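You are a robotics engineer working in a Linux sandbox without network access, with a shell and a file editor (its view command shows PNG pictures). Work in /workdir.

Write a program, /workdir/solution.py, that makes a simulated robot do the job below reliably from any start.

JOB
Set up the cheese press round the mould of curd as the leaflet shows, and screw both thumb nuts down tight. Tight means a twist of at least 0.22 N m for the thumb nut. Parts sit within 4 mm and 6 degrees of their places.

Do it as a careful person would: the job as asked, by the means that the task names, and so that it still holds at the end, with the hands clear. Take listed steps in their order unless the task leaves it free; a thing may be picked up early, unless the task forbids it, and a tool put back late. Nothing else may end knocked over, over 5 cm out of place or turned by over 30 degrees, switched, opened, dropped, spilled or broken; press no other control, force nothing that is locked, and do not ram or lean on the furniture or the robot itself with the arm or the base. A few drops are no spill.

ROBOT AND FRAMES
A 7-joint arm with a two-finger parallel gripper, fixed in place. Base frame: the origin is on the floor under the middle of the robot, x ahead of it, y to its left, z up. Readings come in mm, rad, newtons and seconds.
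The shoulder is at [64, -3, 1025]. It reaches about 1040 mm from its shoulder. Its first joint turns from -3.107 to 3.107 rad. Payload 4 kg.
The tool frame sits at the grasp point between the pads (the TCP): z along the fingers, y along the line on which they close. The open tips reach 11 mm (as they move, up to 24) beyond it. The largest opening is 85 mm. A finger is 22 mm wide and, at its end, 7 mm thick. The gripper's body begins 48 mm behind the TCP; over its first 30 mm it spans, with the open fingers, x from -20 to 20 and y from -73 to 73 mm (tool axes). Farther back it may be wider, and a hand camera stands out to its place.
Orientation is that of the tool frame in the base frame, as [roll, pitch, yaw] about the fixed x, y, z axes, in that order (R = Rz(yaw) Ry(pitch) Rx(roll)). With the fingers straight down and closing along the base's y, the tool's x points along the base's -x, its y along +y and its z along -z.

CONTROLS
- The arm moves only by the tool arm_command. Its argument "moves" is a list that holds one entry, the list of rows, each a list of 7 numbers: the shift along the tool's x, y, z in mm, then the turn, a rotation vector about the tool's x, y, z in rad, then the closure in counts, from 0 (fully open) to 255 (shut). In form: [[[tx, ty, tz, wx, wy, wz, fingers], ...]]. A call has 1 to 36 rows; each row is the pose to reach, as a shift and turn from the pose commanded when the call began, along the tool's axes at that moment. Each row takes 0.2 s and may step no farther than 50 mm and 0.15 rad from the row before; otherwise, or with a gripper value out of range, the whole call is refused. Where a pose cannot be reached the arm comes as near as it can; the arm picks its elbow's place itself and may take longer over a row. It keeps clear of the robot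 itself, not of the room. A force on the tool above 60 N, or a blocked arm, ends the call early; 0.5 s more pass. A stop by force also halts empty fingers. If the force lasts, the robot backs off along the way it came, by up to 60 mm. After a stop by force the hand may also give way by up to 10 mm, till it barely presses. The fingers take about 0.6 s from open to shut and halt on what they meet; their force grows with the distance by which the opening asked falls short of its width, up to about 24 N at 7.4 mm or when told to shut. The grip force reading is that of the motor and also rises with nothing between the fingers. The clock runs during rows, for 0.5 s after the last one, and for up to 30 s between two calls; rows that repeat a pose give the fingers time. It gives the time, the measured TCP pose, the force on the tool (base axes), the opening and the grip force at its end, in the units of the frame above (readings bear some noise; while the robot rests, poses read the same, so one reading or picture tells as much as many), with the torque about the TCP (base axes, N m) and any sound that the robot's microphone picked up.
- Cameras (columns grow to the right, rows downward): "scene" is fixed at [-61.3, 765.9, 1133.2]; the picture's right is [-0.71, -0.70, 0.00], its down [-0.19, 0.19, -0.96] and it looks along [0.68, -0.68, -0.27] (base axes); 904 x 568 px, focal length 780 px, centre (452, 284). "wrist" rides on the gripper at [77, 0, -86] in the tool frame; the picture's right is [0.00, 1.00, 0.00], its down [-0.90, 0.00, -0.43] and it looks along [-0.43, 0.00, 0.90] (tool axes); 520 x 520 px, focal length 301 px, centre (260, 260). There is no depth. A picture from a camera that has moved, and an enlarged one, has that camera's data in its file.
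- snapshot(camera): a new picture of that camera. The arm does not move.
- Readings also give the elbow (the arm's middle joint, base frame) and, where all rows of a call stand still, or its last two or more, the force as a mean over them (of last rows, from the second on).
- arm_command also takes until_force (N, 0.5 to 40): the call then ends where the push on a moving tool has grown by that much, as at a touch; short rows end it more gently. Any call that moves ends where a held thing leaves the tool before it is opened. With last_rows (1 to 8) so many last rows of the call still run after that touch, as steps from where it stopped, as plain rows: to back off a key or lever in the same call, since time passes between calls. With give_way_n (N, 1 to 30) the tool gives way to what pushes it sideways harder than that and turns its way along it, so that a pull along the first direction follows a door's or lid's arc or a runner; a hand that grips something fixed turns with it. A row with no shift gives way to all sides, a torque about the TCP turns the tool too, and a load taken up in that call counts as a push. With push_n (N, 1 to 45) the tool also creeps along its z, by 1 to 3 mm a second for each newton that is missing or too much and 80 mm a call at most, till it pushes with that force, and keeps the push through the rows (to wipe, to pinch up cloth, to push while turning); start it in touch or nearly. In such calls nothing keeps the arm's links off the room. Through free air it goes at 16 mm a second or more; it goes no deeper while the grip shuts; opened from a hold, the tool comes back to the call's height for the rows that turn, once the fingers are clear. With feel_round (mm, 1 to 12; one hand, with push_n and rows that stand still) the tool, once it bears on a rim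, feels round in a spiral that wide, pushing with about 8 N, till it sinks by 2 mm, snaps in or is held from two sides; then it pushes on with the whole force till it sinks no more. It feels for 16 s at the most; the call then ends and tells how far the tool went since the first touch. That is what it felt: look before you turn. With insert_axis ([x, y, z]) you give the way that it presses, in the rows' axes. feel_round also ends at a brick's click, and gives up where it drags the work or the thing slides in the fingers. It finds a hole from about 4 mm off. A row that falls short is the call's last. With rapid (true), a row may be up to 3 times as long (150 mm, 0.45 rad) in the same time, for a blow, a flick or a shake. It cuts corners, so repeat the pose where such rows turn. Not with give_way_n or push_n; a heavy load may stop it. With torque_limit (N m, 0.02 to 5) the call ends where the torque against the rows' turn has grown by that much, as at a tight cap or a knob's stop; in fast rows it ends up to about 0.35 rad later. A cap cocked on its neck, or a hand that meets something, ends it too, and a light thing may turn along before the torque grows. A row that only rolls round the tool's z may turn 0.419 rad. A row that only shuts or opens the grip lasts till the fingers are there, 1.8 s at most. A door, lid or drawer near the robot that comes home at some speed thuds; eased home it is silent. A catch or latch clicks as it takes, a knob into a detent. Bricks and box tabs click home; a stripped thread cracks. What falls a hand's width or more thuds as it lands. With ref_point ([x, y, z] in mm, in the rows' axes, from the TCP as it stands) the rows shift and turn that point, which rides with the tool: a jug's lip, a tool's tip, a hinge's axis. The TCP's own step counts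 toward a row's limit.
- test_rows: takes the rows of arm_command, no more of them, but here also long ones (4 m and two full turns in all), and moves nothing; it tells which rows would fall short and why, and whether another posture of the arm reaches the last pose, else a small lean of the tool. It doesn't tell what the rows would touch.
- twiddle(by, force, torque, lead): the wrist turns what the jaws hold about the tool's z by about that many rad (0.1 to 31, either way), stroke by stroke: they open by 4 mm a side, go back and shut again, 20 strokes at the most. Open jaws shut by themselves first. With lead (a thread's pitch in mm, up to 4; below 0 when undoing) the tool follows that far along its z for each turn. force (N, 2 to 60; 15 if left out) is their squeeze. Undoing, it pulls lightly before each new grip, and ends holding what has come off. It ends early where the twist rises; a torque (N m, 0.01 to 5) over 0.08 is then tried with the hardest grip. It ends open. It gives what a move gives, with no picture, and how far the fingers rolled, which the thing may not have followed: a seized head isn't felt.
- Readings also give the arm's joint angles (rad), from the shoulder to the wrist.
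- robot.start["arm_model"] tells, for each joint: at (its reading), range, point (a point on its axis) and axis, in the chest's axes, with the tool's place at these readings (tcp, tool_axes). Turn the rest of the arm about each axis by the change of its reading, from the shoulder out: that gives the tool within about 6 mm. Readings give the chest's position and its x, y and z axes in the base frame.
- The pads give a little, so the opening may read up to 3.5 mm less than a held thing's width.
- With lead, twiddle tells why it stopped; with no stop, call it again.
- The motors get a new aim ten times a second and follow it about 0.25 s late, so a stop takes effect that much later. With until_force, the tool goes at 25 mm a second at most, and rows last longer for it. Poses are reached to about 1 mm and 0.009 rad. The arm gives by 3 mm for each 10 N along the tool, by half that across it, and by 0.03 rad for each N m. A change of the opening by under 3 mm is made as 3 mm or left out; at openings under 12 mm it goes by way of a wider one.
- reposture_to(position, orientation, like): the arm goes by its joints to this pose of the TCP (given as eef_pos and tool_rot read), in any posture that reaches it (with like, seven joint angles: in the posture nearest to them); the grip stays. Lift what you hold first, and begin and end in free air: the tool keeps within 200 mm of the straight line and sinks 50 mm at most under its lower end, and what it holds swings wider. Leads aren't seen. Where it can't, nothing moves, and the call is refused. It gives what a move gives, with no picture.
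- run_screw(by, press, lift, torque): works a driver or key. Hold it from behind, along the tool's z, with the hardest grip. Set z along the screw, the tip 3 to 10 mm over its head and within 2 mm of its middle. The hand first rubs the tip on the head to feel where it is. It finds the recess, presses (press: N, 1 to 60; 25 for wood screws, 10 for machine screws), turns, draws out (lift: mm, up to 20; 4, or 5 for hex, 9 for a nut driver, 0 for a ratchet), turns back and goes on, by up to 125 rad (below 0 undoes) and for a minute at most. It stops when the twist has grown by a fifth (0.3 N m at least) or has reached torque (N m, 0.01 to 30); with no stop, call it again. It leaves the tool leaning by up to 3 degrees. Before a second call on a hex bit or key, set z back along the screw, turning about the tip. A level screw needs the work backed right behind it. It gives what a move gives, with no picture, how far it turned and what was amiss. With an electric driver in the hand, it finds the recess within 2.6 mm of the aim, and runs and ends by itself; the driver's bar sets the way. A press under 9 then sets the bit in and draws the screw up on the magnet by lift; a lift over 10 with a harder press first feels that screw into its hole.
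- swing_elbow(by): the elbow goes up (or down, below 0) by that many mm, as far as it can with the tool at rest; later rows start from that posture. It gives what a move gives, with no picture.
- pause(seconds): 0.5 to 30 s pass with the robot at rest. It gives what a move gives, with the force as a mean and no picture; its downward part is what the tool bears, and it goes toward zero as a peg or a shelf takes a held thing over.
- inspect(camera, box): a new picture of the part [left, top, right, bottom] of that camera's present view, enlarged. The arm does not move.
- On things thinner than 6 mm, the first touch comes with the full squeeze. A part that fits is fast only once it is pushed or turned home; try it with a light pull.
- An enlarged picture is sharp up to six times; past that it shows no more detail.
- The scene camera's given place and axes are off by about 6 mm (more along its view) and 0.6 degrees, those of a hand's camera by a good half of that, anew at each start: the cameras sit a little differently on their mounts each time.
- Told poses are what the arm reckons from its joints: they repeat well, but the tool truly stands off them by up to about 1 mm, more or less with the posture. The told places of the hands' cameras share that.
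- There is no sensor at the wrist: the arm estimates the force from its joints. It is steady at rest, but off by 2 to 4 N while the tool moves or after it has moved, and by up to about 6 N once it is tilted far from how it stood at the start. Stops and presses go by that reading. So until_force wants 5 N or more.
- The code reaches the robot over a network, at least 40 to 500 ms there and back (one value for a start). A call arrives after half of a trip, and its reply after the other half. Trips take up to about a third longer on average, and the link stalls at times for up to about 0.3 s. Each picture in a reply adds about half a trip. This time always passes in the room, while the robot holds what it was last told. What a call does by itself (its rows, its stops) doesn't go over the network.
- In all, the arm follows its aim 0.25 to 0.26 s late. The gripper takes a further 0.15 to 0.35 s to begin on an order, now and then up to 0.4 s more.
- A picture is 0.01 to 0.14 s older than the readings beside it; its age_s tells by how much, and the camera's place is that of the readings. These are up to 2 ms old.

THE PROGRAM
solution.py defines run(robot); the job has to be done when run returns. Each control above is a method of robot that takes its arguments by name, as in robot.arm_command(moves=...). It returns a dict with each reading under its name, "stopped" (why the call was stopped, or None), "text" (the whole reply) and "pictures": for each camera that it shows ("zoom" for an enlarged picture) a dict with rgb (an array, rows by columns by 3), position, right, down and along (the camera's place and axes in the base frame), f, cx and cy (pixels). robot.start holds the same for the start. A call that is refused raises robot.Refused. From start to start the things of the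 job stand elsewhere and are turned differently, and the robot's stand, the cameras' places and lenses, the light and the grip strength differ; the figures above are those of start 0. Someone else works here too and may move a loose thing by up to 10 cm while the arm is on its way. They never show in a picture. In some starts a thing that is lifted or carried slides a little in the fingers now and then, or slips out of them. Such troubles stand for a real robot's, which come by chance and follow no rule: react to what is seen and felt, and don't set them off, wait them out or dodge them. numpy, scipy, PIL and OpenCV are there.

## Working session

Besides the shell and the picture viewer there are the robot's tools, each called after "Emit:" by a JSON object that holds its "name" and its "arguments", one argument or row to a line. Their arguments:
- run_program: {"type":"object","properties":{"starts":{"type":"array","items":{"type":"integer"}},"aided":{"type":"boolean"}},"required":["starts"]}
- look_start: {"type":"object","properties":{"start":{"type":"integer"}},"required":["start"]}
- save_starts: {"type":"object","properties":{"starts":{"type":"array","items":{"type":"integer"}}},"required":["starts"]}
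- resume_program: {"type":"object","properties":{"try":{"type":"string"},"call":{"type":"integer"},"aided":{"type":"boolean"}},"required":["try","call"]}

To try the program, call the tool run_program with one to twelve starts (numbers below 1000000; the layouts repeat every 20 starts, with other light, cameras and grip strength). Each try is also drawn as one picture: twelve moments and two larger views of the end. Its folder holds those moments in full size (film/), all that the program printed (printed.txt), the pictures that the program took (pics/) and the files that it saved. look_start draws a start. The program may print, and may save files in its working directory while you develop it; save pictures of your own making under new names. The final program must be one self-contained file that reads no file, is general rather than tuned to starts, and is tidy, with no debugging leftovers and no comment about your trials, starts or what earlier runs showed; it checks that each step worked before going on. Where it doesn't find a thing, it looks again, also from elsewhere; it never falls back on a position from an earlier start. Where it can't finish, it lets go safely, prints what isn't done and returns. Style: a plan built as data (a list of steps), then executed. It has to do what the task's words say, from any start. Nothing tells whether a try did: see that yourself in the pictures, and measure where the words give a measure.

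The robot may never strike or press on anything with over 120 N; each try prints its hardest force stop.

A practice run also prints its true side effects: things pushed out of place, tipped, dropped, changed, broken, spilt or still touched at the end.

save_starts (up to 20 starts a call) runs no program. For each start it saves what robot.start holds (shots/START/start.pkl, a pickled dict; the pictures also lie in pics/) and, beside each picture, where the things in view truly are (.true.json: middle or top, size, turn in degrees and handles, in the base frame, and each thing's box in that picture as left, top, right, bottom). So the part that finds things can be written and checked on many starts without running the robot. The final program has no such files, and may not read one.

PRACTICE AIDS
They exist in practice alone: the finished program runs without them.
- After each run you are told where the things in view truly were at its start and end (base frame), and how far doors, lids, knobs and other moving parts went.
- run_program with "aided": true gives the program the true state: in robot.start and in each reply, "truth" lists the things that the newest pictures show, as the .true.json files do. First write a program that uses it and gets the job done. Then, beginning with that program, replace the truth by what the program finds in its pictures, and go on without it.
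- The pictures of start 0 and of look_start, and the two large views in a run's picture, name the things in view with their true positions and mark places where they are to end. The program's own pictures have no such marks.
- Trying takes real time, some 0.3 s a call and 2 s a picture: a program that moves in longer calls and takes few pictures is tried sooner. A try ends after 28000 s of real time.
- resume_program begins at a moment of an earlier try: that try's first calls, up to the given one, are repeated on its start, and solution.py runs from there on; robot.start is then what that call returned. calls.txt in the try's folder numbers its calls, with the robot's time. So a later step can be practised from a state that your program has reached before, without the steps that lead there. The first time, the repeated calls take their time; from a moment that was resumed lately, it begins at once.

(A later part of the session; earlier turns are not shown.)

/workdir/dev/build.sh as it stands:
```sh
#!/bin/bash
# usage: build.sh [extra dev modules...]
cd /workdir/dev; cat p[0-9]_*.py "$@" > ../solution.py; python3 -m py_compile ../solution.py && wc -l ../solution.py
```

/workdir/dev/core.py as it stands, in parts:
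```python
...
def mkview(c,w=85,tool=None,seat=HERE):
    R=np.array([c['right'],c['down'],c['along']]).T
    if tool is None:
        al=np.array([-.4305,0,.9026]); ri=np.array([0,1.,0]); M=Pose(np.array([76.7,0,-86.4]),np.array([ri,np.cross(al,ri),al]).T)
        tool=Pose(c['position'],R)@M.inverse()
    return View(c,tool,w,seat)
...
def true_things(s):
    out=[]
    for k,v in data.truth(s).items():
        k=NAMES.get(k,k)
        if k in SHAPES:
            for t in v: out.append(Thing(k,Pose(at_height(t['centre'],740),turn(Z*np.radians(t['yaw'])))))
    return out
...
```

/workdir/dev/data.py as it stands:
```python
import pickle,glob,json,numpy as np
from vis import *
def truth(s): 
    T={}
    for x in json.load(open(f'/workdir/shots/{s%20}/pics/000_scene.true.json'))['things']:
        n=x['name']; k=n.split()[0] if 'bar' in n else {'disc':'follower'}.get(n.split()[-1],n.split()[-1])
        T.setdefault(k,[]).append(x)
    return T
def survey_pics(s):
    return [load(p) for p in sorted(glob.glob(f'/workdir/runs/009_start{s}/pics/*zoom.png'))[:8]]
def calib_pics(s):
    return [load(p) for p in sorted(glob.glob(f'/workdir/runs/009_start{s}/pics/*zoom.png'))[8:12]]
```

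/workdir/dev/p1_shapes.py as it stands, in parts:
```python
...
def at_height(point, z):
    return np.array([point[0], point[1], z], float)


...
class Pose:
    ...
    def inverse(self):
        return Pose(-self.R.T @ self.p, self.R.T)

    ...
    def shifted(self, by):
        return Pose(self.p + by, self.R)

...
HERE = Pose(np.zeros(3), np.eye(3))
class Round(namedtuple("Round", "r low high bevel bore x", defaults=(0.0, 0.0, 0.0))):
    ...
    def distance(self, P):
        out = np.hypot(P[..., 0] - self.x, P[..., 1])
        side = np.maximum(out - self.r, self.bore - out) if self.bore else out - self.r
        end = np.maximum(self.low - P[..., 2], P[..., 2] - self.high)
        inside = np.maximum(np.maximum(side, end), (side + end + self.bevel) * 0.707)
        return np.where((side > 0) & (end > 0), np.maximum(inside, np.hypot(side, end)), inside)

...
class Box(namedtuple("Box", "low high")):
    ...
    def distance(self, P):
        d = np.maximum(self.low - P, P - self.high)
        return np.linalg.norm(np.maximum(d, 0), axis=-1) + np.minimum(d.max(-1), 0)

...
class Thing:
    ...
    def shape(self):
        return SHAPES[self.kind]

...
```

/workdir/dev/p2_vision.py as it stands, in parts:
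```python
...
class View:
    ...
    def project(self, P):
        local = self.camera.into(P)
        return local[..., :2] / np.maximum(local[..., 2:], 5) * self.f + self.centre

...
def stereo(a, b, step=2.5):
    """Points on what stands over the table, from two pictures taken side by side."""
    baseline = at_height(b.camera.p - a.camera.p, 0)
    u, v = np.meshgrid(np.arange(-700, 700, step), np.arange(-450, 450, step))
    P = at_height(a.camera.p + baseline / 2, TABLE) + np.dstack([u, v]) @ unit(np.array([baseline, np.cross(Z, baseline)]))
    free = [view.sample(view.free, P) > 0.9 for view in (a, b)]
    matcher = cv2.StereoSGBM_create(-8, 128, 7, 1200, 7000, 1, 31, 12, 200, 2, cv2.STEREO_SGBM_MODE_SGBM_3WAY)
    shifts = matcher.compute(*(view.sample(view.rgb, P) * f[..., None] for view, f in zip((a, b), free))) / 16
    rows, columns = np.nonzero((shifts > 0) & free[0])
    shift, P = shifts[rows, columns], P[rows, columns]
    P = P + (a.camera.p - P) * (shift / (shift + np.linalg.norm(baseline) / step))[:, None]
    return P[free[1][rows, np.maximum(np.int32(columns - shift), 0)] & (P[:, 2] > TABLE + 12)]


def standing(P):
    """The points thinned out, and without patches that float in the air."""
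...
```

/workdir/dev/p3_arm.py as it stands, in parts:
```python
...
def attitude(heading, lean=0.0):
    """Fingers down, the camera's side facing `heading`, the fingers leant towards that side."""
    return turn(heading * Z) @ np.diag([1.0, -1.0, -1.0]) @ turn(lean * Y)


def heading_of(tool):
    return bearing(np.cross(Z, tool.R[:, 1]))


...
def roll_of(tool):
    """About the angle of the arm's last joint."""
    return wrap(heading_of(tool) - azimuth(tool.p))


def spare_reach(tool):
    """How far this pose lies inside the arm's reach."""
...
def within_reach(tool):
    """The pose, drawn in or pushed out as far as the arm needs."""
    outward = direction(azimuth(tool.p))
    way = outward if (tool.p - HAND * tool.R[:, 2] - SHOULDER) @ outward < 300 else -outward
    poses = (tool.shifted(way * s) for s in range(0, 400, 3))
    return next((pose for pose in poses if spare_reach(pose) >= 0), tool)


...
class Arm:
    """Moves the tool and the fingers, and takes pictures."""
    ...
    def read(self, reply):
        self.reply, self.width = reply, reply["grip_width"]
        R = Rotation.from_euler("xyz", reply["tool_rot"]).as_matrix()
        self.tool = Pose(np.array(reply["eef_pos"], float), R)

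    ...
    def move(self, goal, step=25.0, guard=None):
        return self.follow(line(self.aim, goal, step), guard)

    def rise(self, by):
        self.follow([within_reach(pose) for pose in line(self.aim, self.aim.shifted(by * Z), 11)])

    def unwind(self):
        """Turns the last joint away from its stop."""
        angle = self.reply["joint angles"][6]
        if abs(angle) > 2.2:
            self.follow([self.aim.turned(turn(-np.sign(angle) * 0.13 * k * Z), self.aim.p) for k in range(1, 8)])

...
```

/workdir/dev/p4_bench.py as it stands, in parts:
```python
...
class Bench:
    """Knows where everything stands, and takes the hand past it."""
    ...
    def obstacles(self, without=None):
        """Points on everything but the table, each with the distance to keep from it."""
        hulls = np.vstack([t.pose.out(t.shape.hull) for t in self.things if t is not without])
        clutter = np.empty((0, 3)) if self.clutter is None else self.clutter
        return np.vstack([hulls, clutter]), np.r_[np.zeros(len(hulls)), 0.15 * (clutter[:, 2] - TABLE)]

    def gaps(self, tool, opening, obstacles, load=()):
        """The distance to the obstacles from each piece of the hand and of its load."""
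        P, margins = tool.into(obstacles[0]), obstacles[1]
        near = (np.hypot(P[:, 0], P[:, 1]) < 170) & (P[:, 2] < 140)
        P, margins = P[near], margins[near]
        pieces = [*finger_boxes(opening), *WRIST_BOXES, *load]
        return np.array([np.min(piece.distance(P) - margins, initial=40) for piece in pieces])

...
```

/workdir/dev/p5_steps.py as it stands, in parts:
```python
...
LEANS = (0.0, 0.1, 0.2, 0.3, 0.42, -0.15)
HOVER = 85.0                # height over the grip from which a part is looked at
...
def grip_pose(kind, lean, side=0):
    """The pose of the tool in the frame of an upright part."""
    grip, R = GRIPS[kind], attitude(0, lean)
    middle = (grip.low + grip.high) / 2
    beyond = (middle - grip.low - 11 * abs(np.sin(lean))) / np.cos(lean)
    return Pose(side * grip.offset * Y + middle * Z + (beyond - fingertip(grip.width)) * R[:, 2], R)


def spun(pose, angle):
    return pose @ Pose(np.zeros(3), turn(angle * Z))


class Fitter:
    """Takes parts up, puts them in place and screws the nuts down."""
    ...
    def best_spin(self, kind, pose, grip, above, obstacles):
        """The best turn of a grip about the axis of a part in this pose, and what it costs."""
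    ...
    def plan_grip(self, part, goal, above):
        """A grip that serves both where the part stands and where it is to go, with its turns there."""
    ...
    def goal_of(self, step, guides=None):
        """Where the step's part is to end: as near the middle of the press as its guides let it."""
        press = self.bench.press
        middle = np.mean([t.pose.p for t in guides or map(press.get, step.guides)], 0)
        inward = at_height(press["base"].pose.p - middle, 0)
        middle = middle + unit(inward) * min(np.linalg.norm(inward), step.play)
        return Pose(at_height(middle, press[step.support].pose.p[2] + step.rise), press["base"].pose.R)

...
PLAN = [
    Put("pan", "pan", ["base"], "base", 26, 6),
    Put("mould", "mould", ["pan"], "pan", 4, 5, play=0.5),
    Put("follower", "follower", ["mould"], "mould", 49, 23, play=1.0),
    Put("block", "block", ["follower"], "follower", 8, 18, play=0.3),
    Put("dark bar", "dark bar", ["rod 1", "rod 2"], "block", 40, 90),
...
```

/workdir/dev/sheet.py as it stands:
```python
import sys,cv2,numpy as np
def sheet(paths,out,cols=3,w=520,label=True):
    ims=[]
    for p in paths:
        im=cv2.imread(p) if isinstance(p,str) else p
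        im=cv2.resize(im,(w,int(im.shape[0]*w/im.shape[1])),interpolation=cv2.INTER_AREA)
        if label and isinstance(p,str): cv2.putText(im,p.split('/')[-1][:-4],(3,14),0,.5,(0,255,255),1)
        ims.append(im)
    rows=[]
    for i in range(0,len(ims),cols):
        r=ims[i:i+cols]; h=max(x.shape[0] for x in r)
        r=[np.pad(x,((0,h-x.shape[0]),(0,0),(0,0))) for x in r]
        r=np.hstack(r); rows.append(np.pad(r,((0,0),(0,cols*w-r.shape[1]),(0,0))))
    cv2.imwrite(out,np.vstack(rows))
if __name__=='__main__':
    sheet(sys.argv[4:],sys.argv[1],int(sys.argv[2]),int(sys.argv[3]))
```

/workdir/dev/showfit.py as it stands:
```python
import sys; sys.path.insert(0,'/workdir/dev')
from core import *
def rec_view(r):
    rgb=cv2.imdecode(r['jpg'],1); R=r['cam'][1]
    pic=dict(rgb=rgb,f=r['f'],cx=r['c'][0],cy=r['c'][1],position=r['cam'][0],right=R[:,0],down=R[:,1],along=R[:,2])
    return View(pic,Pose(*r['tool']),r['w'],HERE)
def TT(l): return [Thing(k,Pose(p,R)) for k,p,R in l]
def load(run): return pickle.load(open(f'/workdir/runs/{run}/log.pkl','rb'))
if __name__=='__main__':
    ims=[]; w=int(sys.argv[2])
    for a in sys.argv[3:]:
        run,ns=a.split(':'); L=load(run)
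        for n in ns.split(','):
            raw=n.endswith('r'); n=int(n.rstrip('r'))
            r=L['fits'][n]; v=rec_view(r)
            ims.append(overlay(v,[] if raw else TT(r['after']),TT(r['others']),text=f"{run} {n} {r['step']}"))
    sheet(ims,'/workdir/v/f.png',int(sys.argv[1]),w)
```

View /workdir/runs/012_start0/film.png

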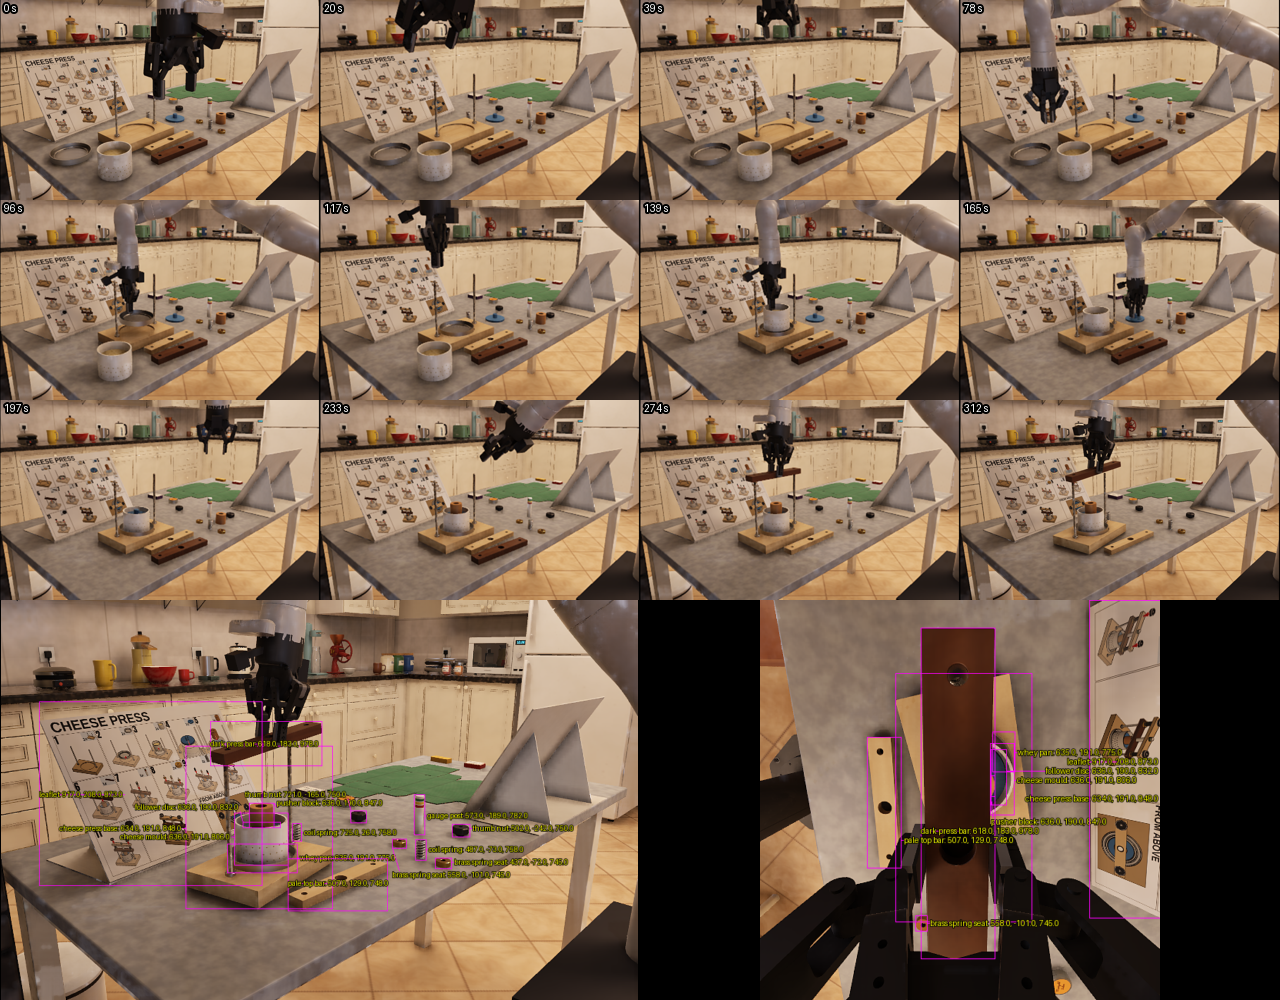

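```bash
cd /workdir; grep -n "grip lean" runs/011_start1/log.txt | head -2; sed -n '/== follower/,/== block/p' runs/012_start6/log.txt | cut -c1-170 | head -8; grep -A9 "== dark bar" runs/012_start6/log.txt runs/012_start3/log.txt -h| cut -c1-170;  grep -A12 "== seat 1" runs/012_start3/log.txt | cut -c1-170; grep -h "grip lean" runs/012_start3/log.txt | tail -4
cat > dev/d_servo.py <<'E'

import pickle
def run(robot):
    arm=Arm(robot); arm.unwind()
    arm.rise(60)
    arm.move(Pose(np.array([600,150,1010.]),attitude(1.5,0.1)),30)
    out=[]
    def go(tag,d,n=1,**k):
        rows=[[*(np.array(d)*(i+1)/n).tolist(),0,0,0,0] for i in range(n)]
        r=robot.arm_command(moves=[rows],**k); arm.read(r)
        arm.aim=arm.aim@HERE.shifted(np.array(d,float))
        e=arm.aim.inverse()@arm.tool
        out.append(f"{tag:8} {d} e {np.round(e.p,2)} {np.round(Rotation.from_matrix(e.R).as_rotvec()*1e3,1)} F {r['wrist_force']}")
    for i in range(3): go('still',[0,0,0])
    for i in range(5): go('0.2',[0.2,0,0])
    for i in range(5): go('0.5',[0,0.5,0])
    for i in range(5): go('1',[0,0,1])
    for i in range(4): go('3',[0,0,-3])
    for i in range(8): go('8/8',[0,0,8*(-1)**i],8)
    for i in range(6): go('8/8uf',[0,0,8*(-1)**i],8,until_force=7)
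    for i in range(4): go('40/4',[0,0,-40*(-1)**i],4)
    open('log.txt','w').write('\n'.join(out))
E
dev/build.sh d_servo.py
```

```text
3:[  51.9 c43]   grip lean 0.42 roll 0.3 0.6 at [691.9 528.8]
12:[ 113.6 c65]   grip lean 0.0 roll 0.9 1.2 at [494.6 556.7]
[ 157.7 c88] == follower
[ 157.7 c88]   grip lean 0.1 roll -0.7 -0.0 at [762.4 -43.2]
[ 167.5 c93]   fit#14 fit/confirm follower moved [0.0 0.1 0.0] deg [0.0 0.0 0.0] 0.79/0.73/0.36 err[ 0.4 -0.1  0.0] tilt0
[ 172.5 c96]   fit#15 fit/confirm follower moved [1.7 0.5 0.0] deg [0.0 0.0 0.0] 0.03/0.11/0.27 err[61.1 49.4  0.0] tilt0
[ 172.5 c96] TROUBLE put the follower is not where it was seen
[ 201.8 c119] survey 11 clutter 1536 missing []
[ 201.8 c119] == follower
[ 201.8 c119]   grip lean 0.0 roll 0.1 -0.0 at [703.2 -92.5]
[ 289.4 c163] == dark bar
[ 289.4 c163]   grip lean 0.1 roll 1.5 1.6 at [506.3  81.0]
[ 299.5 c167]   fit#30 fit/confirm dark bar moved [ 0.1 -0.1  0.0] deg [0.0 0.0 0.0] 0.88/0.51/0.36 err[ 1.4 -0.1  0.0] tilt0
[ 304.4 c170]   fit#31 fit/confirm dark bar moved [-0.1  0.1  0.0] deg [ 0.0  0.0 -0.1] 0.80/0.56/0.25 err[1.2 0.1 0.0] tilt0
[ 313.5 c176]   fit#32 fit/sight dark bar moved [-0.4  0.3  0.7] deg [-0.0 -0.7 -0.0] 0.80/0.56/0.25 err[ 0.7 -0.2 -0.8] tilt0
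[ 313.5 c176]   fit#33 fit/sight base moved [0.3 0.1 0.0] deg [0.0 0.0 0.0] 0.82/0.45/0.04 0.00/0.00/0.00 err[0.9 0.2] tilt0
[ 313.5 c176]   fit#34 sight/insert rod moved [-0.4 -0.4  0.0] deg [0.0 0.0 0.0] 0.00/0.00/0.00 0.53/0.40/0.37 
[ 320.6 c179]   stop stopped in row 11: the force on the tool changed by as much as was ask [707.2, 158.4, 893.9] F [-1.9, 0.3, 2.2] w 34.0
[ 323.7 c179]   IN dz -0.5 aim -0.4 xy [ 0.6 -0.8] F [-1.9, 0.3, 2.2] w 34.0
[ 332.8 c184]   fit#35 fit/follow_press base moved [-0.2 -0.6  0.0] deg [0.0 0.0 0.0] 0.72/0.51/0.11 err[ 0.7 -0.4] tilt0
--
[ 241.7 c130] == dark bar
[ 241.7 c130]   grip lean 0.1 roll 1.2 1.3 at [432.0 121.7]
[ 251.2 c134]   fit#28 fit/confirm dark bar moved [0.1 0.8 0.0] deg [0.0 0.0 0.5] 0.87/0.52/0.36 err[-0.9 -0.4  0.0] tilt0
[ 256.4 c137]   fit#29 fit/confirm dark bar moved [-0.3  0.3  0.0] deg [0.0 0.0 0.0] 0.80/0.47/0.25 err[-1.1 -0.1  0.0] tilt0
[ 267.0 c144]   fit#30 fit/sight dark bar moved [ 0.1 -1.4  0.5] deg [-0.1 -0.9  0.1] 0.71/0.50/0.23 err[-1.4  0.2 -0.6] tilt0
[ 267.0 c144]   fit#31 fit/sight base moved [-0.1 -0.2  0.0] deg [0.0 0.0 0.0] 0.77/0.41/0.04 0.11/0.00/0.01 err[-0.8  0.6] tilt0
[ 267.0 c144]   fit#32 sight/insert rod moved [-0.1 -0.1  0.0] deg [0.0 0.0 0.0] 0.12/0.00/0.01 0.56/0.45/0.43 
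[ 277.5 c147]   IN dz 0.0 aim -4.0 xy [ 0.2 -0.4] F [-0.4, -0.1, 7.1] w 33.9
[ 289.6 c153]   fit#33 fit/follow_press base moved [-0.2  0.6  0.0] deg [ 0.0  0.0 -0.1] 0.77/0.46/0.12 err[-1.0  1.2] tilt0
[ 289.6 c153]   fit#34 put/g dark bar moved [ 2.2  0.3 -2.3] deg [-0.4 -0.6  0.0] 0.76/0.78/0.46 err[ 0.0  0.4 -2.3] tilt0
[ 328.5 c175] == seat 1
[ 328.5 c175]   grip lean 0.42 roll -0.8 -0.1 at [ 532.9 -135.7]
[ 335.5 c179]   fit#42 fit/confirm seat moved [1.0 0.5 0.0] deg [0.0 0.0 0.0] 0.88/0.52/0.54 err[-0.1 -0.1  0.0] tilt0
[ 340.6 c182]   fit#43 fit/confirm seat moved [0.2 0.1 0.0] deg [0.0 0.0 0.0] 0.86/0.38/0.52 err[0.1 0.0 0.0] tilt0
[ 350.2 c188]   fit#44 fit/sight seat moved [-0.6 -0.0  0.4] deg [ 0.1  0.3 -0.0] 0.82/0.41/0.51 err[-0.4  0.8  0.2] tilt0
[ 350.2 c188]   fit#45 fit/sight base moved [ 0.7 -0.6  0.0] deg [0.0 0.0 0.0] 0.64/0.27/0.03 0.66/0.46/0.06 err[-0.2  0.7] tilt0
[ 350.2 c188]   fit#46 sight/insert rod moved [-0.7  0.0  0.0] deg [0.0 0.0 0.0] 0.59/0.64/0.10 
[ 358.5 c191]   IN dz 0.9 aim 1.1 xy [ 0.2 -0.1] F [0.1, 1.4, 1.1] w 28.0
[ 366.1 c196]   fit#47 fit/follow_press base moved [-0.4  0.3  0.0] deg [ 0.0  0.0 -0.1] 0.74/0.43/0.12 err[-0.7  1.1] tilt0
[ 366.1 c196]   fit#48 put/g seat moved [-0.2 -0.2 -2.1] deg [1.4 0.6 0.0] 0.69/0.62/0.45 err[-0.9  0.9  1.9] tilt3
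[ 366.1 c196] == seat 2
[ 366.1 c196]   grip lean -0.15 roll 0.3 1.5 at [ 449.9 -119.6]
[ 373.7 c200]   fit#49 fit/confirm seat moved [0.5 0.7 0.0] deg [0.0 0.0 0.0] 0.83/0.42/0.54 err[-1.6  0.1  0.0] tilt0
[ 289.6 c153]   grip lean 0.0 roll -0.1 0.0 at [ 704.6 -135.2]
[ 328.5 c175]   grip lean 0.42 roll -0.8 -0.1 at [ 532.9 -135.7]
[ 366.1 c196]   grip lean -0.15 roll 0.3 1.5 at [ 449.9 -119.6]
[ 411.1 c218]   grip lean 0.0 roll -0.1 0.4 at [579.5 -64.4]
1107 ../solution.py
```

Emit:
{"name": "run_program", "arguments": {
  "starts": [0]
}}

```text
start 0: the program ran to its end; ended at 58 s after 42 calls; force stops 0; side effects: none; picture: runs/013_start0/film.png
truly, at the start (base frame, mm): cheese press base middle [619.0, 179.0, 848.0], turned -90.0 degrees; gauge post middle [573.0, -189.0, 782.0], turned -105.0 degrees; whey pan middle [656.0, 408.0, 749.0], turned 170.0 degrees; cheese mould middle [485.0, 371.0, 776.0], turned 168.0 degrees; follower disc middle [653.0, -59.0, 753.0], turned 46.0 degrees; pusher block middle [495.0, -157.0, 760.0], turned 106.0 degrees; dark press bar middle [438.0, 156.0, 749.0], turned -96.0 degrees; pale top bar middle [507.0, 129.0, 748.0], turned -90.0 degrees; brass spring seat middle [437.0, -72.0, 745.0], turned 82.0 degrees; coil spring middle [725.0, 26.0, 758.0], turned 30.0 degrees; brass spring seat middle [558.0, -101.0, 745.0], turned -103.0 degrees; coil spring middle [487.0, -73.0, 758.0], turned 9.0 degrees; thumb nut middle [721.0, -165.0, 750.0], turned -151.0 degrees; thumb nut middle [502.0, -242.0, 750.0], turned -138.0 degrees
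truly, at the end (base frame, mm): cheese press base middle [619.0, 179.0, 848.0], turned -90.0 degrees; gauge post middle [573.0, -189.0, 782.0], turned -105.0 degrees; whey pan middle [656.0, 408.0, 749.0], turned 170.0 degrees; cheese mould middle [485.0, 371.0, 776.0], turned 168.0 degrees; follower disc middle [653.0, -59.0, 753.0], turned 46.0 degrees; pusher block middle [495.0, -157.0, 760.0], turned 106.0 degrees; dark press bar middle [438.0, 156.0, 749.0], turned -96.0 degrees; pale top bar middle [507.0, 129.0, 748.0], turned -90.0 degrees; brass spring seat middle [437.0, -72.0, 745.0], turned 82.0 degrees; coil spring middle [725.0, 26.0, 758.0], turned 30.0 degrees; brass spring seat middle [558.0, -101.0, 745.0], turned -103.0 degrees; coil spring middle [487.0, -73.0, 758.0], turned 9.0 degrees; thumb nut middle [721.0, -165.0, 750.0], turned -151.0 degrees; thumb nut middle [502.0, -242.0, 750.0], turned -138.0 degrees; leaflet middle [917.0, 208.0, 873.0], turned -80.0 degrees
```

```bash
cd /workdir; cat runs/013_start0/log.txt
```

```text
still    [0, 0, 0] e [-0.05 -0.17  0.7 ] [ 0.2  2.  -1.3] F [-0.2, 0.1, 0.9]
still    [0, 0, 0] e [-0.05 -0.17  0.7 ] [ 0.2  2.  -1.3] F [-0.2, 0.1, 0.9]
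still    [0, 0, 0] e [-0.06 -0.17  0.8 ] [ 0.2  2.  -1.3] F [-0.2, 0.1, 0.9]
0.2      [0.2, 0, 0] e [-0.25 -0.17  0.7 ] [ 0.2  2.  -1.3] F [-0.2, 0.2, 0.9]
0.2      [0.2, 0, 0] e [-0.45 -0.17  0.7 ] [ 0.2  2.  -1.3] F [-0.2, 0.2, 0.9]
0.2      [0.2, 0, 0] e [-0.65 -0.17  0.7 ] [ 0.2  2.  -1.3] F [-0.3, 0.2, 0.9]
0.2      [0.2, 0, 0] e [ 0.83 -0.39  0.87] [ 0.2  2.  -1.3] F [0.1, -0.5, 0.7]
0.2      [0.2, 0, 0] e [ 0.52 -0.38  0.96] [ 0.2  2.  -1.3] F [0.1, -0.5, 0.7]
0.5      [0, 0.5, 0] e [-0.1  -0.03  0.69] [ 0.2  2.  -1.3] F [-0.2, 0.0, 0.7]
0.5      [0, 0.5, 0] e [-0.02 -0.23  0.2 ] [ 0.2  2.  -1.3] F [-0.4, 0.0, 1.0]
0.5      [0, 0.5, 0] e [ 0.48 -0.07  0.65] [ 0.2  2.  -1.3] F [-0.7, -0.3, 0.5]
0.5      [0, 0.5, 0] e [ 0.48 -0.57  0.65] [ 0.2  2.  -1.3] F [-0.7, -0.4, 0.6]
0.5      [0, 0.5, 0] e [-0.31 -0.01  0.27] [ 0.2  2.  -1.3] F [-0.4, -0.2, 0.4]
1        [0, 0, 1] e [-0.13 -0.13  0.39] [ 0.2  2.  -1.3] F [-0.3, 0.1, 0.8]
1        [0, 0, 1] e [0.14 0.34 1.03] [ 0.2  2.  -1.3] F [-0.4, -0.5, 1.6]
1        [0, 0, 1] e [ 0.17  0.44 -0.17] [ 0.2  2.  -1.3] F [-0.4, -0.5, 1.6]
1        [0, 0, 1] e [ 0.88 -0.32  0.21] [ 0.2  2.  -1.3] F [-0.1, -0.6, 1.8]
1        [0, 0, 1] e [ 0.51 -0.3  -0.12] [ 0.2  2.  -1.3] F [0.0, -0.5, 2.3]
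3        [0, 0, -3] e [ 0.56 -0.29  0.37] [ 0.2  2.  -1.3] F [-0.1, 0.0, 0.9]
3        [0, 0, -3] e [0.14 0.27 0.01] [ 1.2  2.  -1.3] F [-0.1, 0.0, -0.4]
3        [0, 0, -3] e [ 0.44 -0.13 -0.28] [ 0.2  2.  -1.3] F [0.0, -0.7, -0.9]
3        [0, 0, -3] e [0.68 0.16 0.64] [ 0.2  2.  -1.3] F [-0.2, -0.5, -0.4]
8/8      [0, 0, 8] e [ 0.   -0.04  0.11] [ 0.2  2.  -1.3] F [-0.4, -0.6, 1.7]
8/8      [0, 0, -8] e [ 0.51 -0.02  0.12] [ 0.2  2.  -1.3] F [0.7, -1.0, -0.1]
8/8      [0, 0, 8] e [-0.27 -0.12  0.78] [ 0.2  2.  -1.3] F [0.5, -1.4, 1.5]
8/8      [0, 0, -8] e [ 0.45 -0.21 -0.39] [ 0.2  2.  -1.3] F [-0.3, -1.8, -0.6]
8/8      [0, 0, 8] e [ 0.64 -0.19  0.67] [ 0.2  2.  -1.3] F [0.4, -0.8, 1.6]
8/8      [0, 0, -8] e [ 0.75  0.26 -0.06] [ 0.2  2.  -1.3] F [0.4, -0.1, -1.0]
8/8      [0, 0, 8] e [ 0.33 -0.57  0.54] [ 0.2  2.  -1.3] F [0.6, 0.1, 2.8]
8/8      [0, 0, -8] e [ 0.47 -0.12  0.51] [ 0.2  2.  -1.3] F [0.1, 0.2, -0.2]
8/8uf    [0, 0, 8] e [ 0.36 -0.67  0.14] [ 0.2  2.  -1.3] F [0.5, 0.0, 1.9]
8/8uf    [0, 0, -8] e [ 0.01 -0.69  0.67] [ 0.2  2.  -1.3] F [1.1, 0.1, -0.5]
8/8uf    [0, 0, 8] e [-0.4  -0.01  0.16] [ 0.2  2.  -1.3] F [0.0, -0.4, 0.8]
8/8uf    [0, 0, -8] e [-0.24  0.43 -0.06] [ 0.2  2.  -1.3] F [0.1, -0.3, -1.2]
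8/8uf    [0, 0, 8] e [0.02 0.36 0.21] [ 0.2  2.  -1.3] F [0.2, -0.8, 2.3]
8/8uf    [0, 0, -8] e [ 0.8  -0.24  0.15] [ 0.2  2.  -1.3] F [0.1, -1.0, -0.8]
40/4     [0, 0, -40] e [ 0.06 -0.52 -0.54] [ 0.2  2.  -1.3] F [-0.4, -0.5, -1.3]
40/4     [0, 0, 40] e [ 0.29 -0.11  1.3 ] [ 1.2  2.  -1.3] F [0.2, -0.2, 2.0]
40/4     [0, 0, -40] e [ 0.32 -0.44 -0.01] [ 0.2  2.  -1.3] F [0.6, -0.4, 0.9]
40/4     [0, 0, 40] e [ 0.22 -0.31  0.79] [ 1.2  2.  -1.3] F [0.0, 0.5, 1.4]
```

```bash
cd /workdir/dev; cat > t15.py <<'E'
from showfit import *
class FakeArm:
    pass
def bench_of(run,upto):
    L=load(run); f=Fitter.__new__(Fitter); f.arm=FakeArm(); b=f.bench=Bench(f.arm); T=TT(L['things']); b.clutter=L['clutter']; b.white=L['white']
    names=['base','rod 1','rod 2']+[s.name for s in PLAN[:upto]]
    b.press=dict(zip(names,T)); b.loose=T[len(names):]; return f,b,L
if __name__=='__main__':
  for run,n in(('012_start3',9),('012_start6',8)):
    f,b,L=bench_of(run,n); step=PLAN[n]; goal=f.goal_of(step); print(step.name,goal.p,[(t.kind,t.pose.p[:2]) for t in b.loose])
    for part in [t for t in b.loose if t.kind=='spring']:
      ob=b.obstacles(without=part)
      for lean in LEANS:
        g=grip_pose('spring',lean); print('  ',lean,f.best_spin('spring',part.pose,g,HOVER,ob),f.best_spin('spring',goal,g,69,ob),b.gaps(spun(goal,0)@g,32,ob).round())
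  f,b,L=bench_of('012_start14',1); step=PLAN[1]; goal=f.goal_of(step); r=L['fits'][-1]; part=TT(r['after'])[0]
  g,s0,s1=f.plan_grip(part,goal,12); tool=(spun(goal,s1)@g).shifted(40*Z); print(tool.p,goal.p,heading_of(tool))
  load_=[Thing('mould',g.inverse())]; ob=b.obstacles()
  for z in range(890,1150,20):
    t=within_reach(Pose(at_height(tool.p,z),tool.R)); print(z,t.p,b.gaps(t,5,ob,load_).round())
E
python3 t15.py | sed 's/np.float64//g'
```

```text
spring 2 [668.79 238.06 895.  ] [('pale bar', array([549.71, 151.47])), ('nut', array([541.79, -12.53])), ('nut', array([ 757.56, -170.04])), ('spring', array([406.32, -43.14]))]
   0.0 (inf, 0.0) ((0.6268999777397797), (5.235987755982988)) [12. 19. 13. 10. 12. 19. 13. 10. 24. 40. 40. 40. 40.]
   0.1 (inf, 0.0) ((0.4266021425985561), (5.235987755982988)) [12. 19. 13. 11. 12. 19. 13. 11. 26. 40. 40. 40. 40.]
   0.2 (inf, 0.0) ((0.38254720480223037), (5.497787143782138)) [12. 19. 13. 12. 12. 19. 13. 12. 27. 40. 40. 40. 40.]
   0.3 (inf, 0.0) ((0.35964819342868637), (5.497787143782138)) [12. 19. 13. 14. 12. 19. 13. 14. 29. 36. 40. 40. 40.]
   0.42 (inf, 0.0) ((0.3411069988340086), (4.71238898038469)) [12. 19. 13. 16. 12. 19. 13. 16. 31. 26. 40. 40. 40.]
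   -0.15 (inf, 0.0) ((0.6475255864291112), (0.7853981633974483)) [12. 19. 13. 12. 12. 19. 13. 12. 26. 40. 40. 40. 40.]
spring 1 [726.85  78.36 895.  ] [('pale bar', array([562.61, 149.6 ])), ('nut', array([628.3 , -41.24])), ('nut', array([ 574.92, -150.49])), ('spring', array([564.27, 152.37]))]
   0.0 (inf, 0.0) (inf, 0.0) [12. 19. 13. 10. 12. 19. 13. 10. 24. 40. 40. 40. 40.]
   0.1 ((2.5526379645511392), (2.617993877991494)) ((0.5076113613465423), (4.45058959258554)) [12. 19. 13. 11. 12. 19. 13. 11. 26. 40. 40. 40. 40.]
   0.2 ((2.3616642540047654), (0.0)) ((0.4031666975471142), (4.974188368183839)) [12. 19. 13. 12. 12. 19. 13. 12. 27. 40. 40. 40. 40.]
   0.3 ((2.0677163542550536), (0.0)) ((0.36258898072074186), (4.974188368183839)) [12. 19. 13. 14. 12. 19. 13. 14. 29. 40. 40. 40. 40.]
   0.42 ((1.992240348024011), (0.0)) ((0.3341810304330896), (4.974188368183839)) [12. 19. 13. 16. 12. 19. 13. 16. 31. 40. 40. 40. 40.]
   -0.15 ((2.3674011409554674), (5.759586531581287)) ((0.721999701607583), (2.356194490192345)) [12. 19. 13. 12. 12. 19. 13. 12. 26. 40. 40. 40. 38.]
[681.94 178.71 887.39] [723.78 190.63 770.  ] 1.848234677419673
890 [681.94 178.71 890.  ] [40. 40. 40. 40. 40. 40. 40. 40. 40. 27. 40. 40. 40. 31.]
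910 [681.94 178.71 910.  ] [40. 40. 40. 40. 40. 40. 40. 40. 40. 40. 40. 40. 40. 36.]
930 [681.94 178.71 930.  ] [40. 40. 40. 40. 40. 40. 40. 40. 40. 40. 40. 40. 40. 36.]
950 [681.94 178.71 950.  ] [40. 40. 40. 40. 40. 40. 40. 40. 40. 40. 40. 40. 40. 36.]
970 [681.94 178.71 970.  ] [40. 40. 40. 40. 40. 40. 40. 40. 40. 40. 40. 40. 40. 36.]
990 [681.94 178.71 990.  ] [40. 40. 40. 40. 40. 40. 40. 40. 40. 40. 40. 40. 40. 36.]
1010 [ 681.94  178.71 1010.  ] [40. 40. 40. 40. 40. 40. 40. 40. 40. 40. 40. 40. 40. 36.]
1030 [ 681.94  178.71 1030.  ] [40. 40. 40. 40. 40. 40. 40. 40. 40. 40. 40. 40. 40. 36.]
1050 [ 679.06  177.88 1050.  ] [40. 40. 40. 40. 40. 40. 40. 40. 40. 40. 40. 40. 40. 39.]
1070 [ 670.41  175.4  1070.  ] [40. 40. 40. 40. 40. 40. 40. 40. 40. 40. 40. 40. 40. 40.]
1090 [ 658.88  172.09 1090.  ] [40. 40. 40. 40. 40. 40. 40. 40. 40. 40. 40. 40. 40. 40.]
1110 [ 647.34  168.77 1110.  ] [40. 40. 40. 40. 40. 40. 40. 40. 40. 40. 40. 40. 40. 40.]
1130 [ 630.04  163.8  1130.  ] [40. 40. 40. 40. 40. 40. 40. 40. 40. 40. 40. 40. 40. 40.]
```

```bash
cd /workdir/dev; grep -h survey ../runs/012_start{3,6}/log.txt | cut -c1-100; cat > t16.py <<'E'
from t15 import *
f,b,L=bench_of('012_start3',9); part=b.loose[-1]; ob=b.obstacles(without=part); g=grip_pose('spring',0)
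for a in np.arange(0,6.2,.8):
    t=spun(part.pose,a)@g; print(round(spare_reach(t)),round(spare_reach(t.shifted(85*Z))),round(roll_of(t),1),b.gaps(t,32,ob).round())
c=b.clutter; print(c[np.linalg.norm(c[:,:2]-part.pose.p[:2],axis=1)<120])
E
python3 t16.py; ls ../runs/012_start6/pics | grep png | tr '\n' ' '
```

```text
[  52.0 c43] survey 13 clutter 1497 missing []
[ 480.1 c262] survey 4 clutter 1496 missing []
[ 512.3 c286] survey 4 clutter 1496 missing []
[ 542.5 c308] survey 4 clutter 1495 missing []
[  47.4 c43] survey 13 clutter 1538 missing []
[ 201.8 c119] survey 11 clutter 1536 missing []
[ 473.1 c272] survey 5 clutter 1536 missing []
[ 499.3 c294] survey 4 clutter 1535 missing ['spring']
90 114 0.1 [ 40.  40.  36. -14.  40.  40.  40. -11.  -9. -38.  -0.  40.  40.]
90 114 0.9 [ 40.  40.  40.  -1.  40.  40.  33. -14.  -7. -38.   9.  26.  22.]
90 114 1.7 [ 40.  40.  40.  14.  40.  40.  34. -21. -11. -38.  -1.   3. -17.]
90 114 2.5 [ 40.  40.  40.  -2.  40.  40.  34. -22. -12. -38.   8. -12. -39.]
90 114 -3.0 [ 40.  40.  40. -13.  40.  40.  36. -13.  -9. -38.  -2. -11. -24.]
90 114 -2.2 [ 40.  40.  34. -14.  40.  40.  40.   1.  -7. -38.   8.  16. -39.]
90 114 -1.4 [ 40.  40.  34. -21.  40.  40.  40.  13. -12. -38.  -3.  21. -11.]
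90 114 -0.6 [ 40.  40.  34. -22.  40.  40.  40.  -3. -12. -38.   8.  29.  27.]
[[ 305.9     1.99  864.87]
 [ 304.47    7.84  866.2 ]
 [ 305.15    9.55  914.84]
 [ 301.86   11.6   918.6 ]
 [ 317.42 -119.58  858.48]
 [ 317.13   -4.81  866.2 ]
 [ 317.57    6.58  867.95]
 [ 317.09   11.48  913.56]
 [ 319.27 -117.73  858.48]
 [ 328.87 -124.6   873.65]
 [ 330.   -110.42  847.58]
 [ 328.81 -112.23  873.65]
 [ 329.07   -9.59  862.86]
 [ 329.31   -5.56  863.98]
 [ 325.06    6.99  869.26]
 [ 328.97    7.45  870.76]
 [ 329.29    7.05  906.49]
 [ 329.94   19.37  875.2 ]
 [ 341.84 -137.99  876.55]
 [ 341.71 -125.81  876.14]
 [ 339.5  -108.29  847.33]
 [ 341.65 -113.54  876.14]
 [ 341.59 -101.27  876.14]
 [ 340.87  -87.52  872.6 ]
 [ 340.43  -76.57  879.8 ]
 [ 340.33  -64.44  879.6 ]
 [ 341.02  -13.13  858.07]
 [ 335.98   -4.8   860.82]
 [ 340.97   -4.63  884.36]
 [ 337.43    3.81  899.94]
 [ 340.18    6.54  873.53]
 [ 337.75    6.68  901.52]
 [ 332.5     8.61  906.66]
 [ 340.68   19.66  876.24]
 [ 353.96 -148.77  875.31]
 [ 353.65 -127.39  876.4 ]
 [ 353.65 -125.64  876.4 ]
 [ 353.63 -113.3   876.2 ]
 [ 352.55  -95.06  867.47]
 [ 353.99 -101.11  876.96]
 [ 351.09  -89.47  869.84]
 [ 352.91  -89.44  870.06]
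 [ 345.75  -73.05  880.6 ]
 [ 345.74  -64.41  880.8 ]
 [ 353.44  -24.02  875.72]
 [ 353.96  -17.52  879.39]
 [ 353.54   -4.94  876.96]
 [ 345.77   -2.56  882.59]
 [ 353.36    7.49  876.14]
 [ 353.31   18.    876.14]
 [ 365.79 -153.48  875.58]
 [ 365.84 -148.32  875.99]
 [ 365.97 -132.85  877.02]
 [ 365.89 -123.83  876.2 ]
 [ 365.92 -113.39  876.4 ]
 [ 365.12  -93.22  867.25]
 [ 364.45 -101.09  876.75]
 [ 365.32  -89.45  869.2 ]
 [ 365.33  -76.89  869.84]
 [ 364.32  -76.6   876.55]
 [ 365.11  -64.38  868.34]
 [ 365.25  -53.65  870.06]
 [ 365.79  -41.51  875.52]
 [ 365.8   -29.27  876.14]
 [ 365.9   -17.21  877.57]
 [ 365.84   -4.99  877.57]
 [ 365.63    7.54  876.14]
 [ 365.58   18.06  876.14]
 [ 377.99 -156.71  874.33]
 [ 376.38 -148.39  876.2 ]
 [ 376.39 -137.87  876.2 ]
 [ 376.4  -125.6   876.2 ]
 [ 376.43 -113.41  876.4 ]
 [ 372.52  -92.98  869.41]
 [ 376.48 -101.31  876.81]
 [ 372.5   -89.4   869.41]
 [ 377.46  -67.97  865.07]
 [ 377.51  -64.34  865.95]
 [ 372.48  -55.43  870.91]
 [ 376.36  -53.74  875.1 ]
 [ 376.35  -41.47  875.72]
 [ 376.3   -29.2   875.93]
 [ 376.36  -17.13  877.37]
 [ 374.43    0.57  876.14]
 [ 377.81    7.87  874.9 ]
 [ 377.87   18.07  876.34]
 [ 381.6  -153.55  875.78]
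 [ 381.64 -148.39  876.2 ]
 [ 382.12 -137.75  876.75]
 [ 378.18 -115.16  876.4 ]
 [ 379.94 -109.91  876.4 ]
 [ 381.96 -100.98  876.96]
 [ 381.14  -58.9   866.6 ]
 [ 381.64  -51.96  875.31]
 [ 381.64  -41.47  876.14]
 [ 381.58  -29.2   876.14]
 [ 381.52  -16.93  876.14]
 [ 379.56    9.64  874.9 ]
 [ 381.37   18.08  876.34]
 [ 497.55  -33.98  753.82]]
000_scene.png 000_wrist.png 006_zoom.png 007_wrist.png 009_zoom.png 010_wrist.png 012_zoom.png 013_wrist.png 016_zoom.png 017_wrist.png 019_zoom.png 020_wrist.png 022_zoom.png 023_wrist.png 026_zoom.png 027_wrist.png 029_zoom.png 030_wrist.png 032_zoom.png 033_wrist.png 036_zoom.png 037_wrist.png 039_zoom.png 040_wrist.png 044_zoom.png 046_zoom.png 049_zoom.png 055_wrist.png 059_zoom.png 068_zoom.png 079_zoom.png 084_wrist.png 088_zoom.png 096_zoom.png 106_zoom.png 112_wrist.png 115_zoom.png 121_zoom.png 123_zoom.png 126_zoom.png 128_zoom.png 130_zoom.png 132_zoom.png 134_zoom.png 137_zoom.png 139_zoom.png 141_zoom.png 146_wrist.png 149_zoom.png 157_zoom.png 166_zoom.png 171_wrist.png 174_zoom.png 182_zoom.png 191_zoom.png 195_wrist.png 199_zoom.png 205_zoom.png 214_zoom.png 219_wrist.png 222_zoom.png 228_zoom.png 237_zoom.png 241_wrist.png 245_zoom.png 251_zoom.png 260_zoom.png 264_wrist.png 267_zoom.png 275_zoom.png 284_zoom.png 288_zoom.png 290_zoom.png 292_zoom.png 294_zoom.png 296_zoom.png 298_zoom.png 301_zoom.png 303_zoom.png 305_zoom.png 307_zoom.png 309_zoom.png 313_zoom.png 315_zoom.png 317_zoom.png 319_zoom.png 321_zoom.png 323_zoom.png 326_zoom.png 328_zoom.png 330_zoom.png 332_zoom.png 
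```

```bash
cd /workdir/dev; cat > t17.py <<'E'
from showfit import *
import core
run=sys.argv[1]; L=load(run); seat=Pose(*L['seat'])
V=[mkview(vis.load(p),seat=seat) for p in sorted(glob.glob(f'/workdir/runs/{run}/pics/*wrist.png'))[1:12]]
c=L['clutter']; ims=[]
for v in V[1:4]:
    im=v.rgb[:,:,::-1].copy()
    for q in v.project(c[(c[:,0]<400)&(abs(c[:,1])<200)]): cv2.circle(im,tuple(np.int32(q)),1,(0,255,0),-1)
    ims.append(im)
sheet(ims,'/workdir/v/f.png',3,520)
E
python3 t17.py 012_start3
```

```text
(no output)
```

View /workdir/v/f.png

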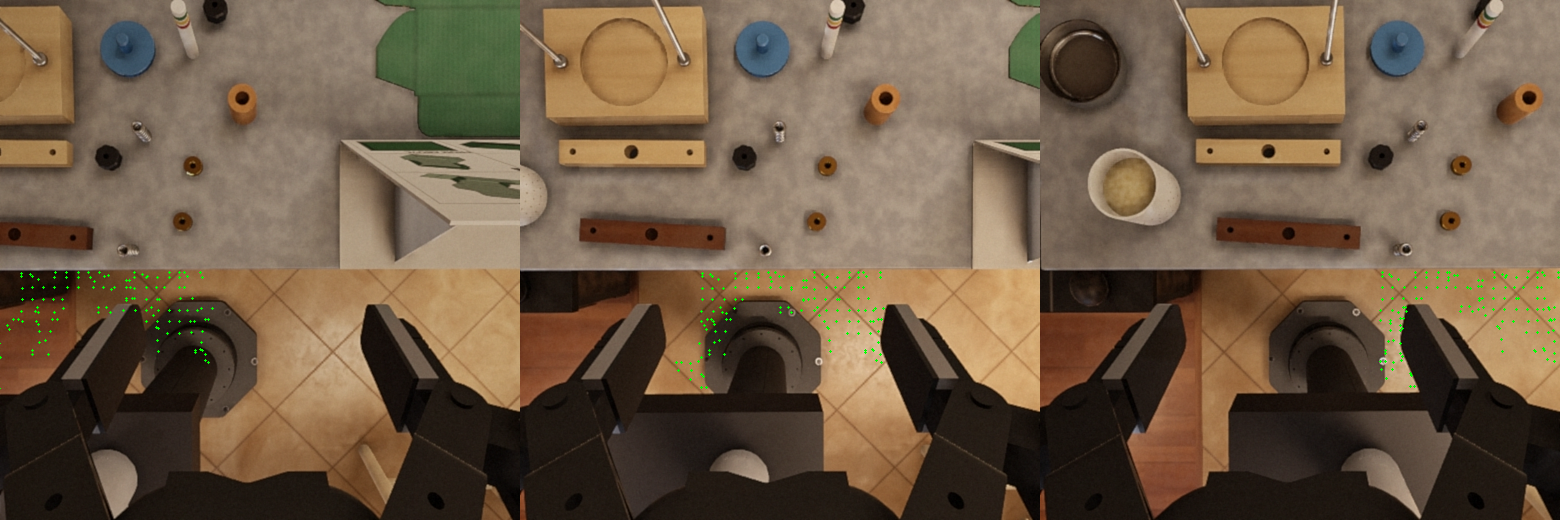

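```bash
cd /workdir/dev; sed -i 's/StereoSGBM_create(-8, 128,/StereoSGBM_create(-56, 176,/' p2_vision.py; cat > t18.py <<'E'
from showfit import *
ims=[]
for run in sys.argv[1:]:
    L=load(run); seat=Pose(*L['seat'])
    V=[mkview(vis.load(p),seat=seat) for p in sorted(glob.glob(f'/workdir/runs/{run}/pics/*wrist.png'))[1:12]]
    t0=time.time(); pairs=[*zip(V[:5],V[1:6]),*zip(V[6:],V[7:])]; c=standing(np.vstack([stereo(*p) for p in pairs]))
    T=true_things(int(run.split('start')[1])%20); c=c[np.min([t.distance(c) for t in T+TT(L['things'][1:3])],0)>22]
    im=np.zeros((330,520,3),np.uint8); f=lambda p:(int(260-(p[1]-80)/3),int(330-(p[0]-150)/3))
    for p in c[np.argsort(c[:,2])]: cv2.circle(im,f(p),1,cv2.applyColorMap(np.uint8([[np.clip((p[2]-740)/300*255,0,255)]]),cv2.COLORMAP_JET)[0,0].tolist(),-1)
    for t in T:
        for p in t.pose.out(t.shape.hull): cv2.circle(im,f(p),0,(255,255,255),-1)
    cv2.putText(im,run+' %.0fs'%(time.time()-t0),(0,320),0,.5,(255,255,255)); ims.append(im)
sheet(ims,'/workdir/v/f.png',3,520)
E
python3 t18.py 011_start{0,1,2,3} 012_start{0,1,3,6,14}
```

```text
(no output)
```

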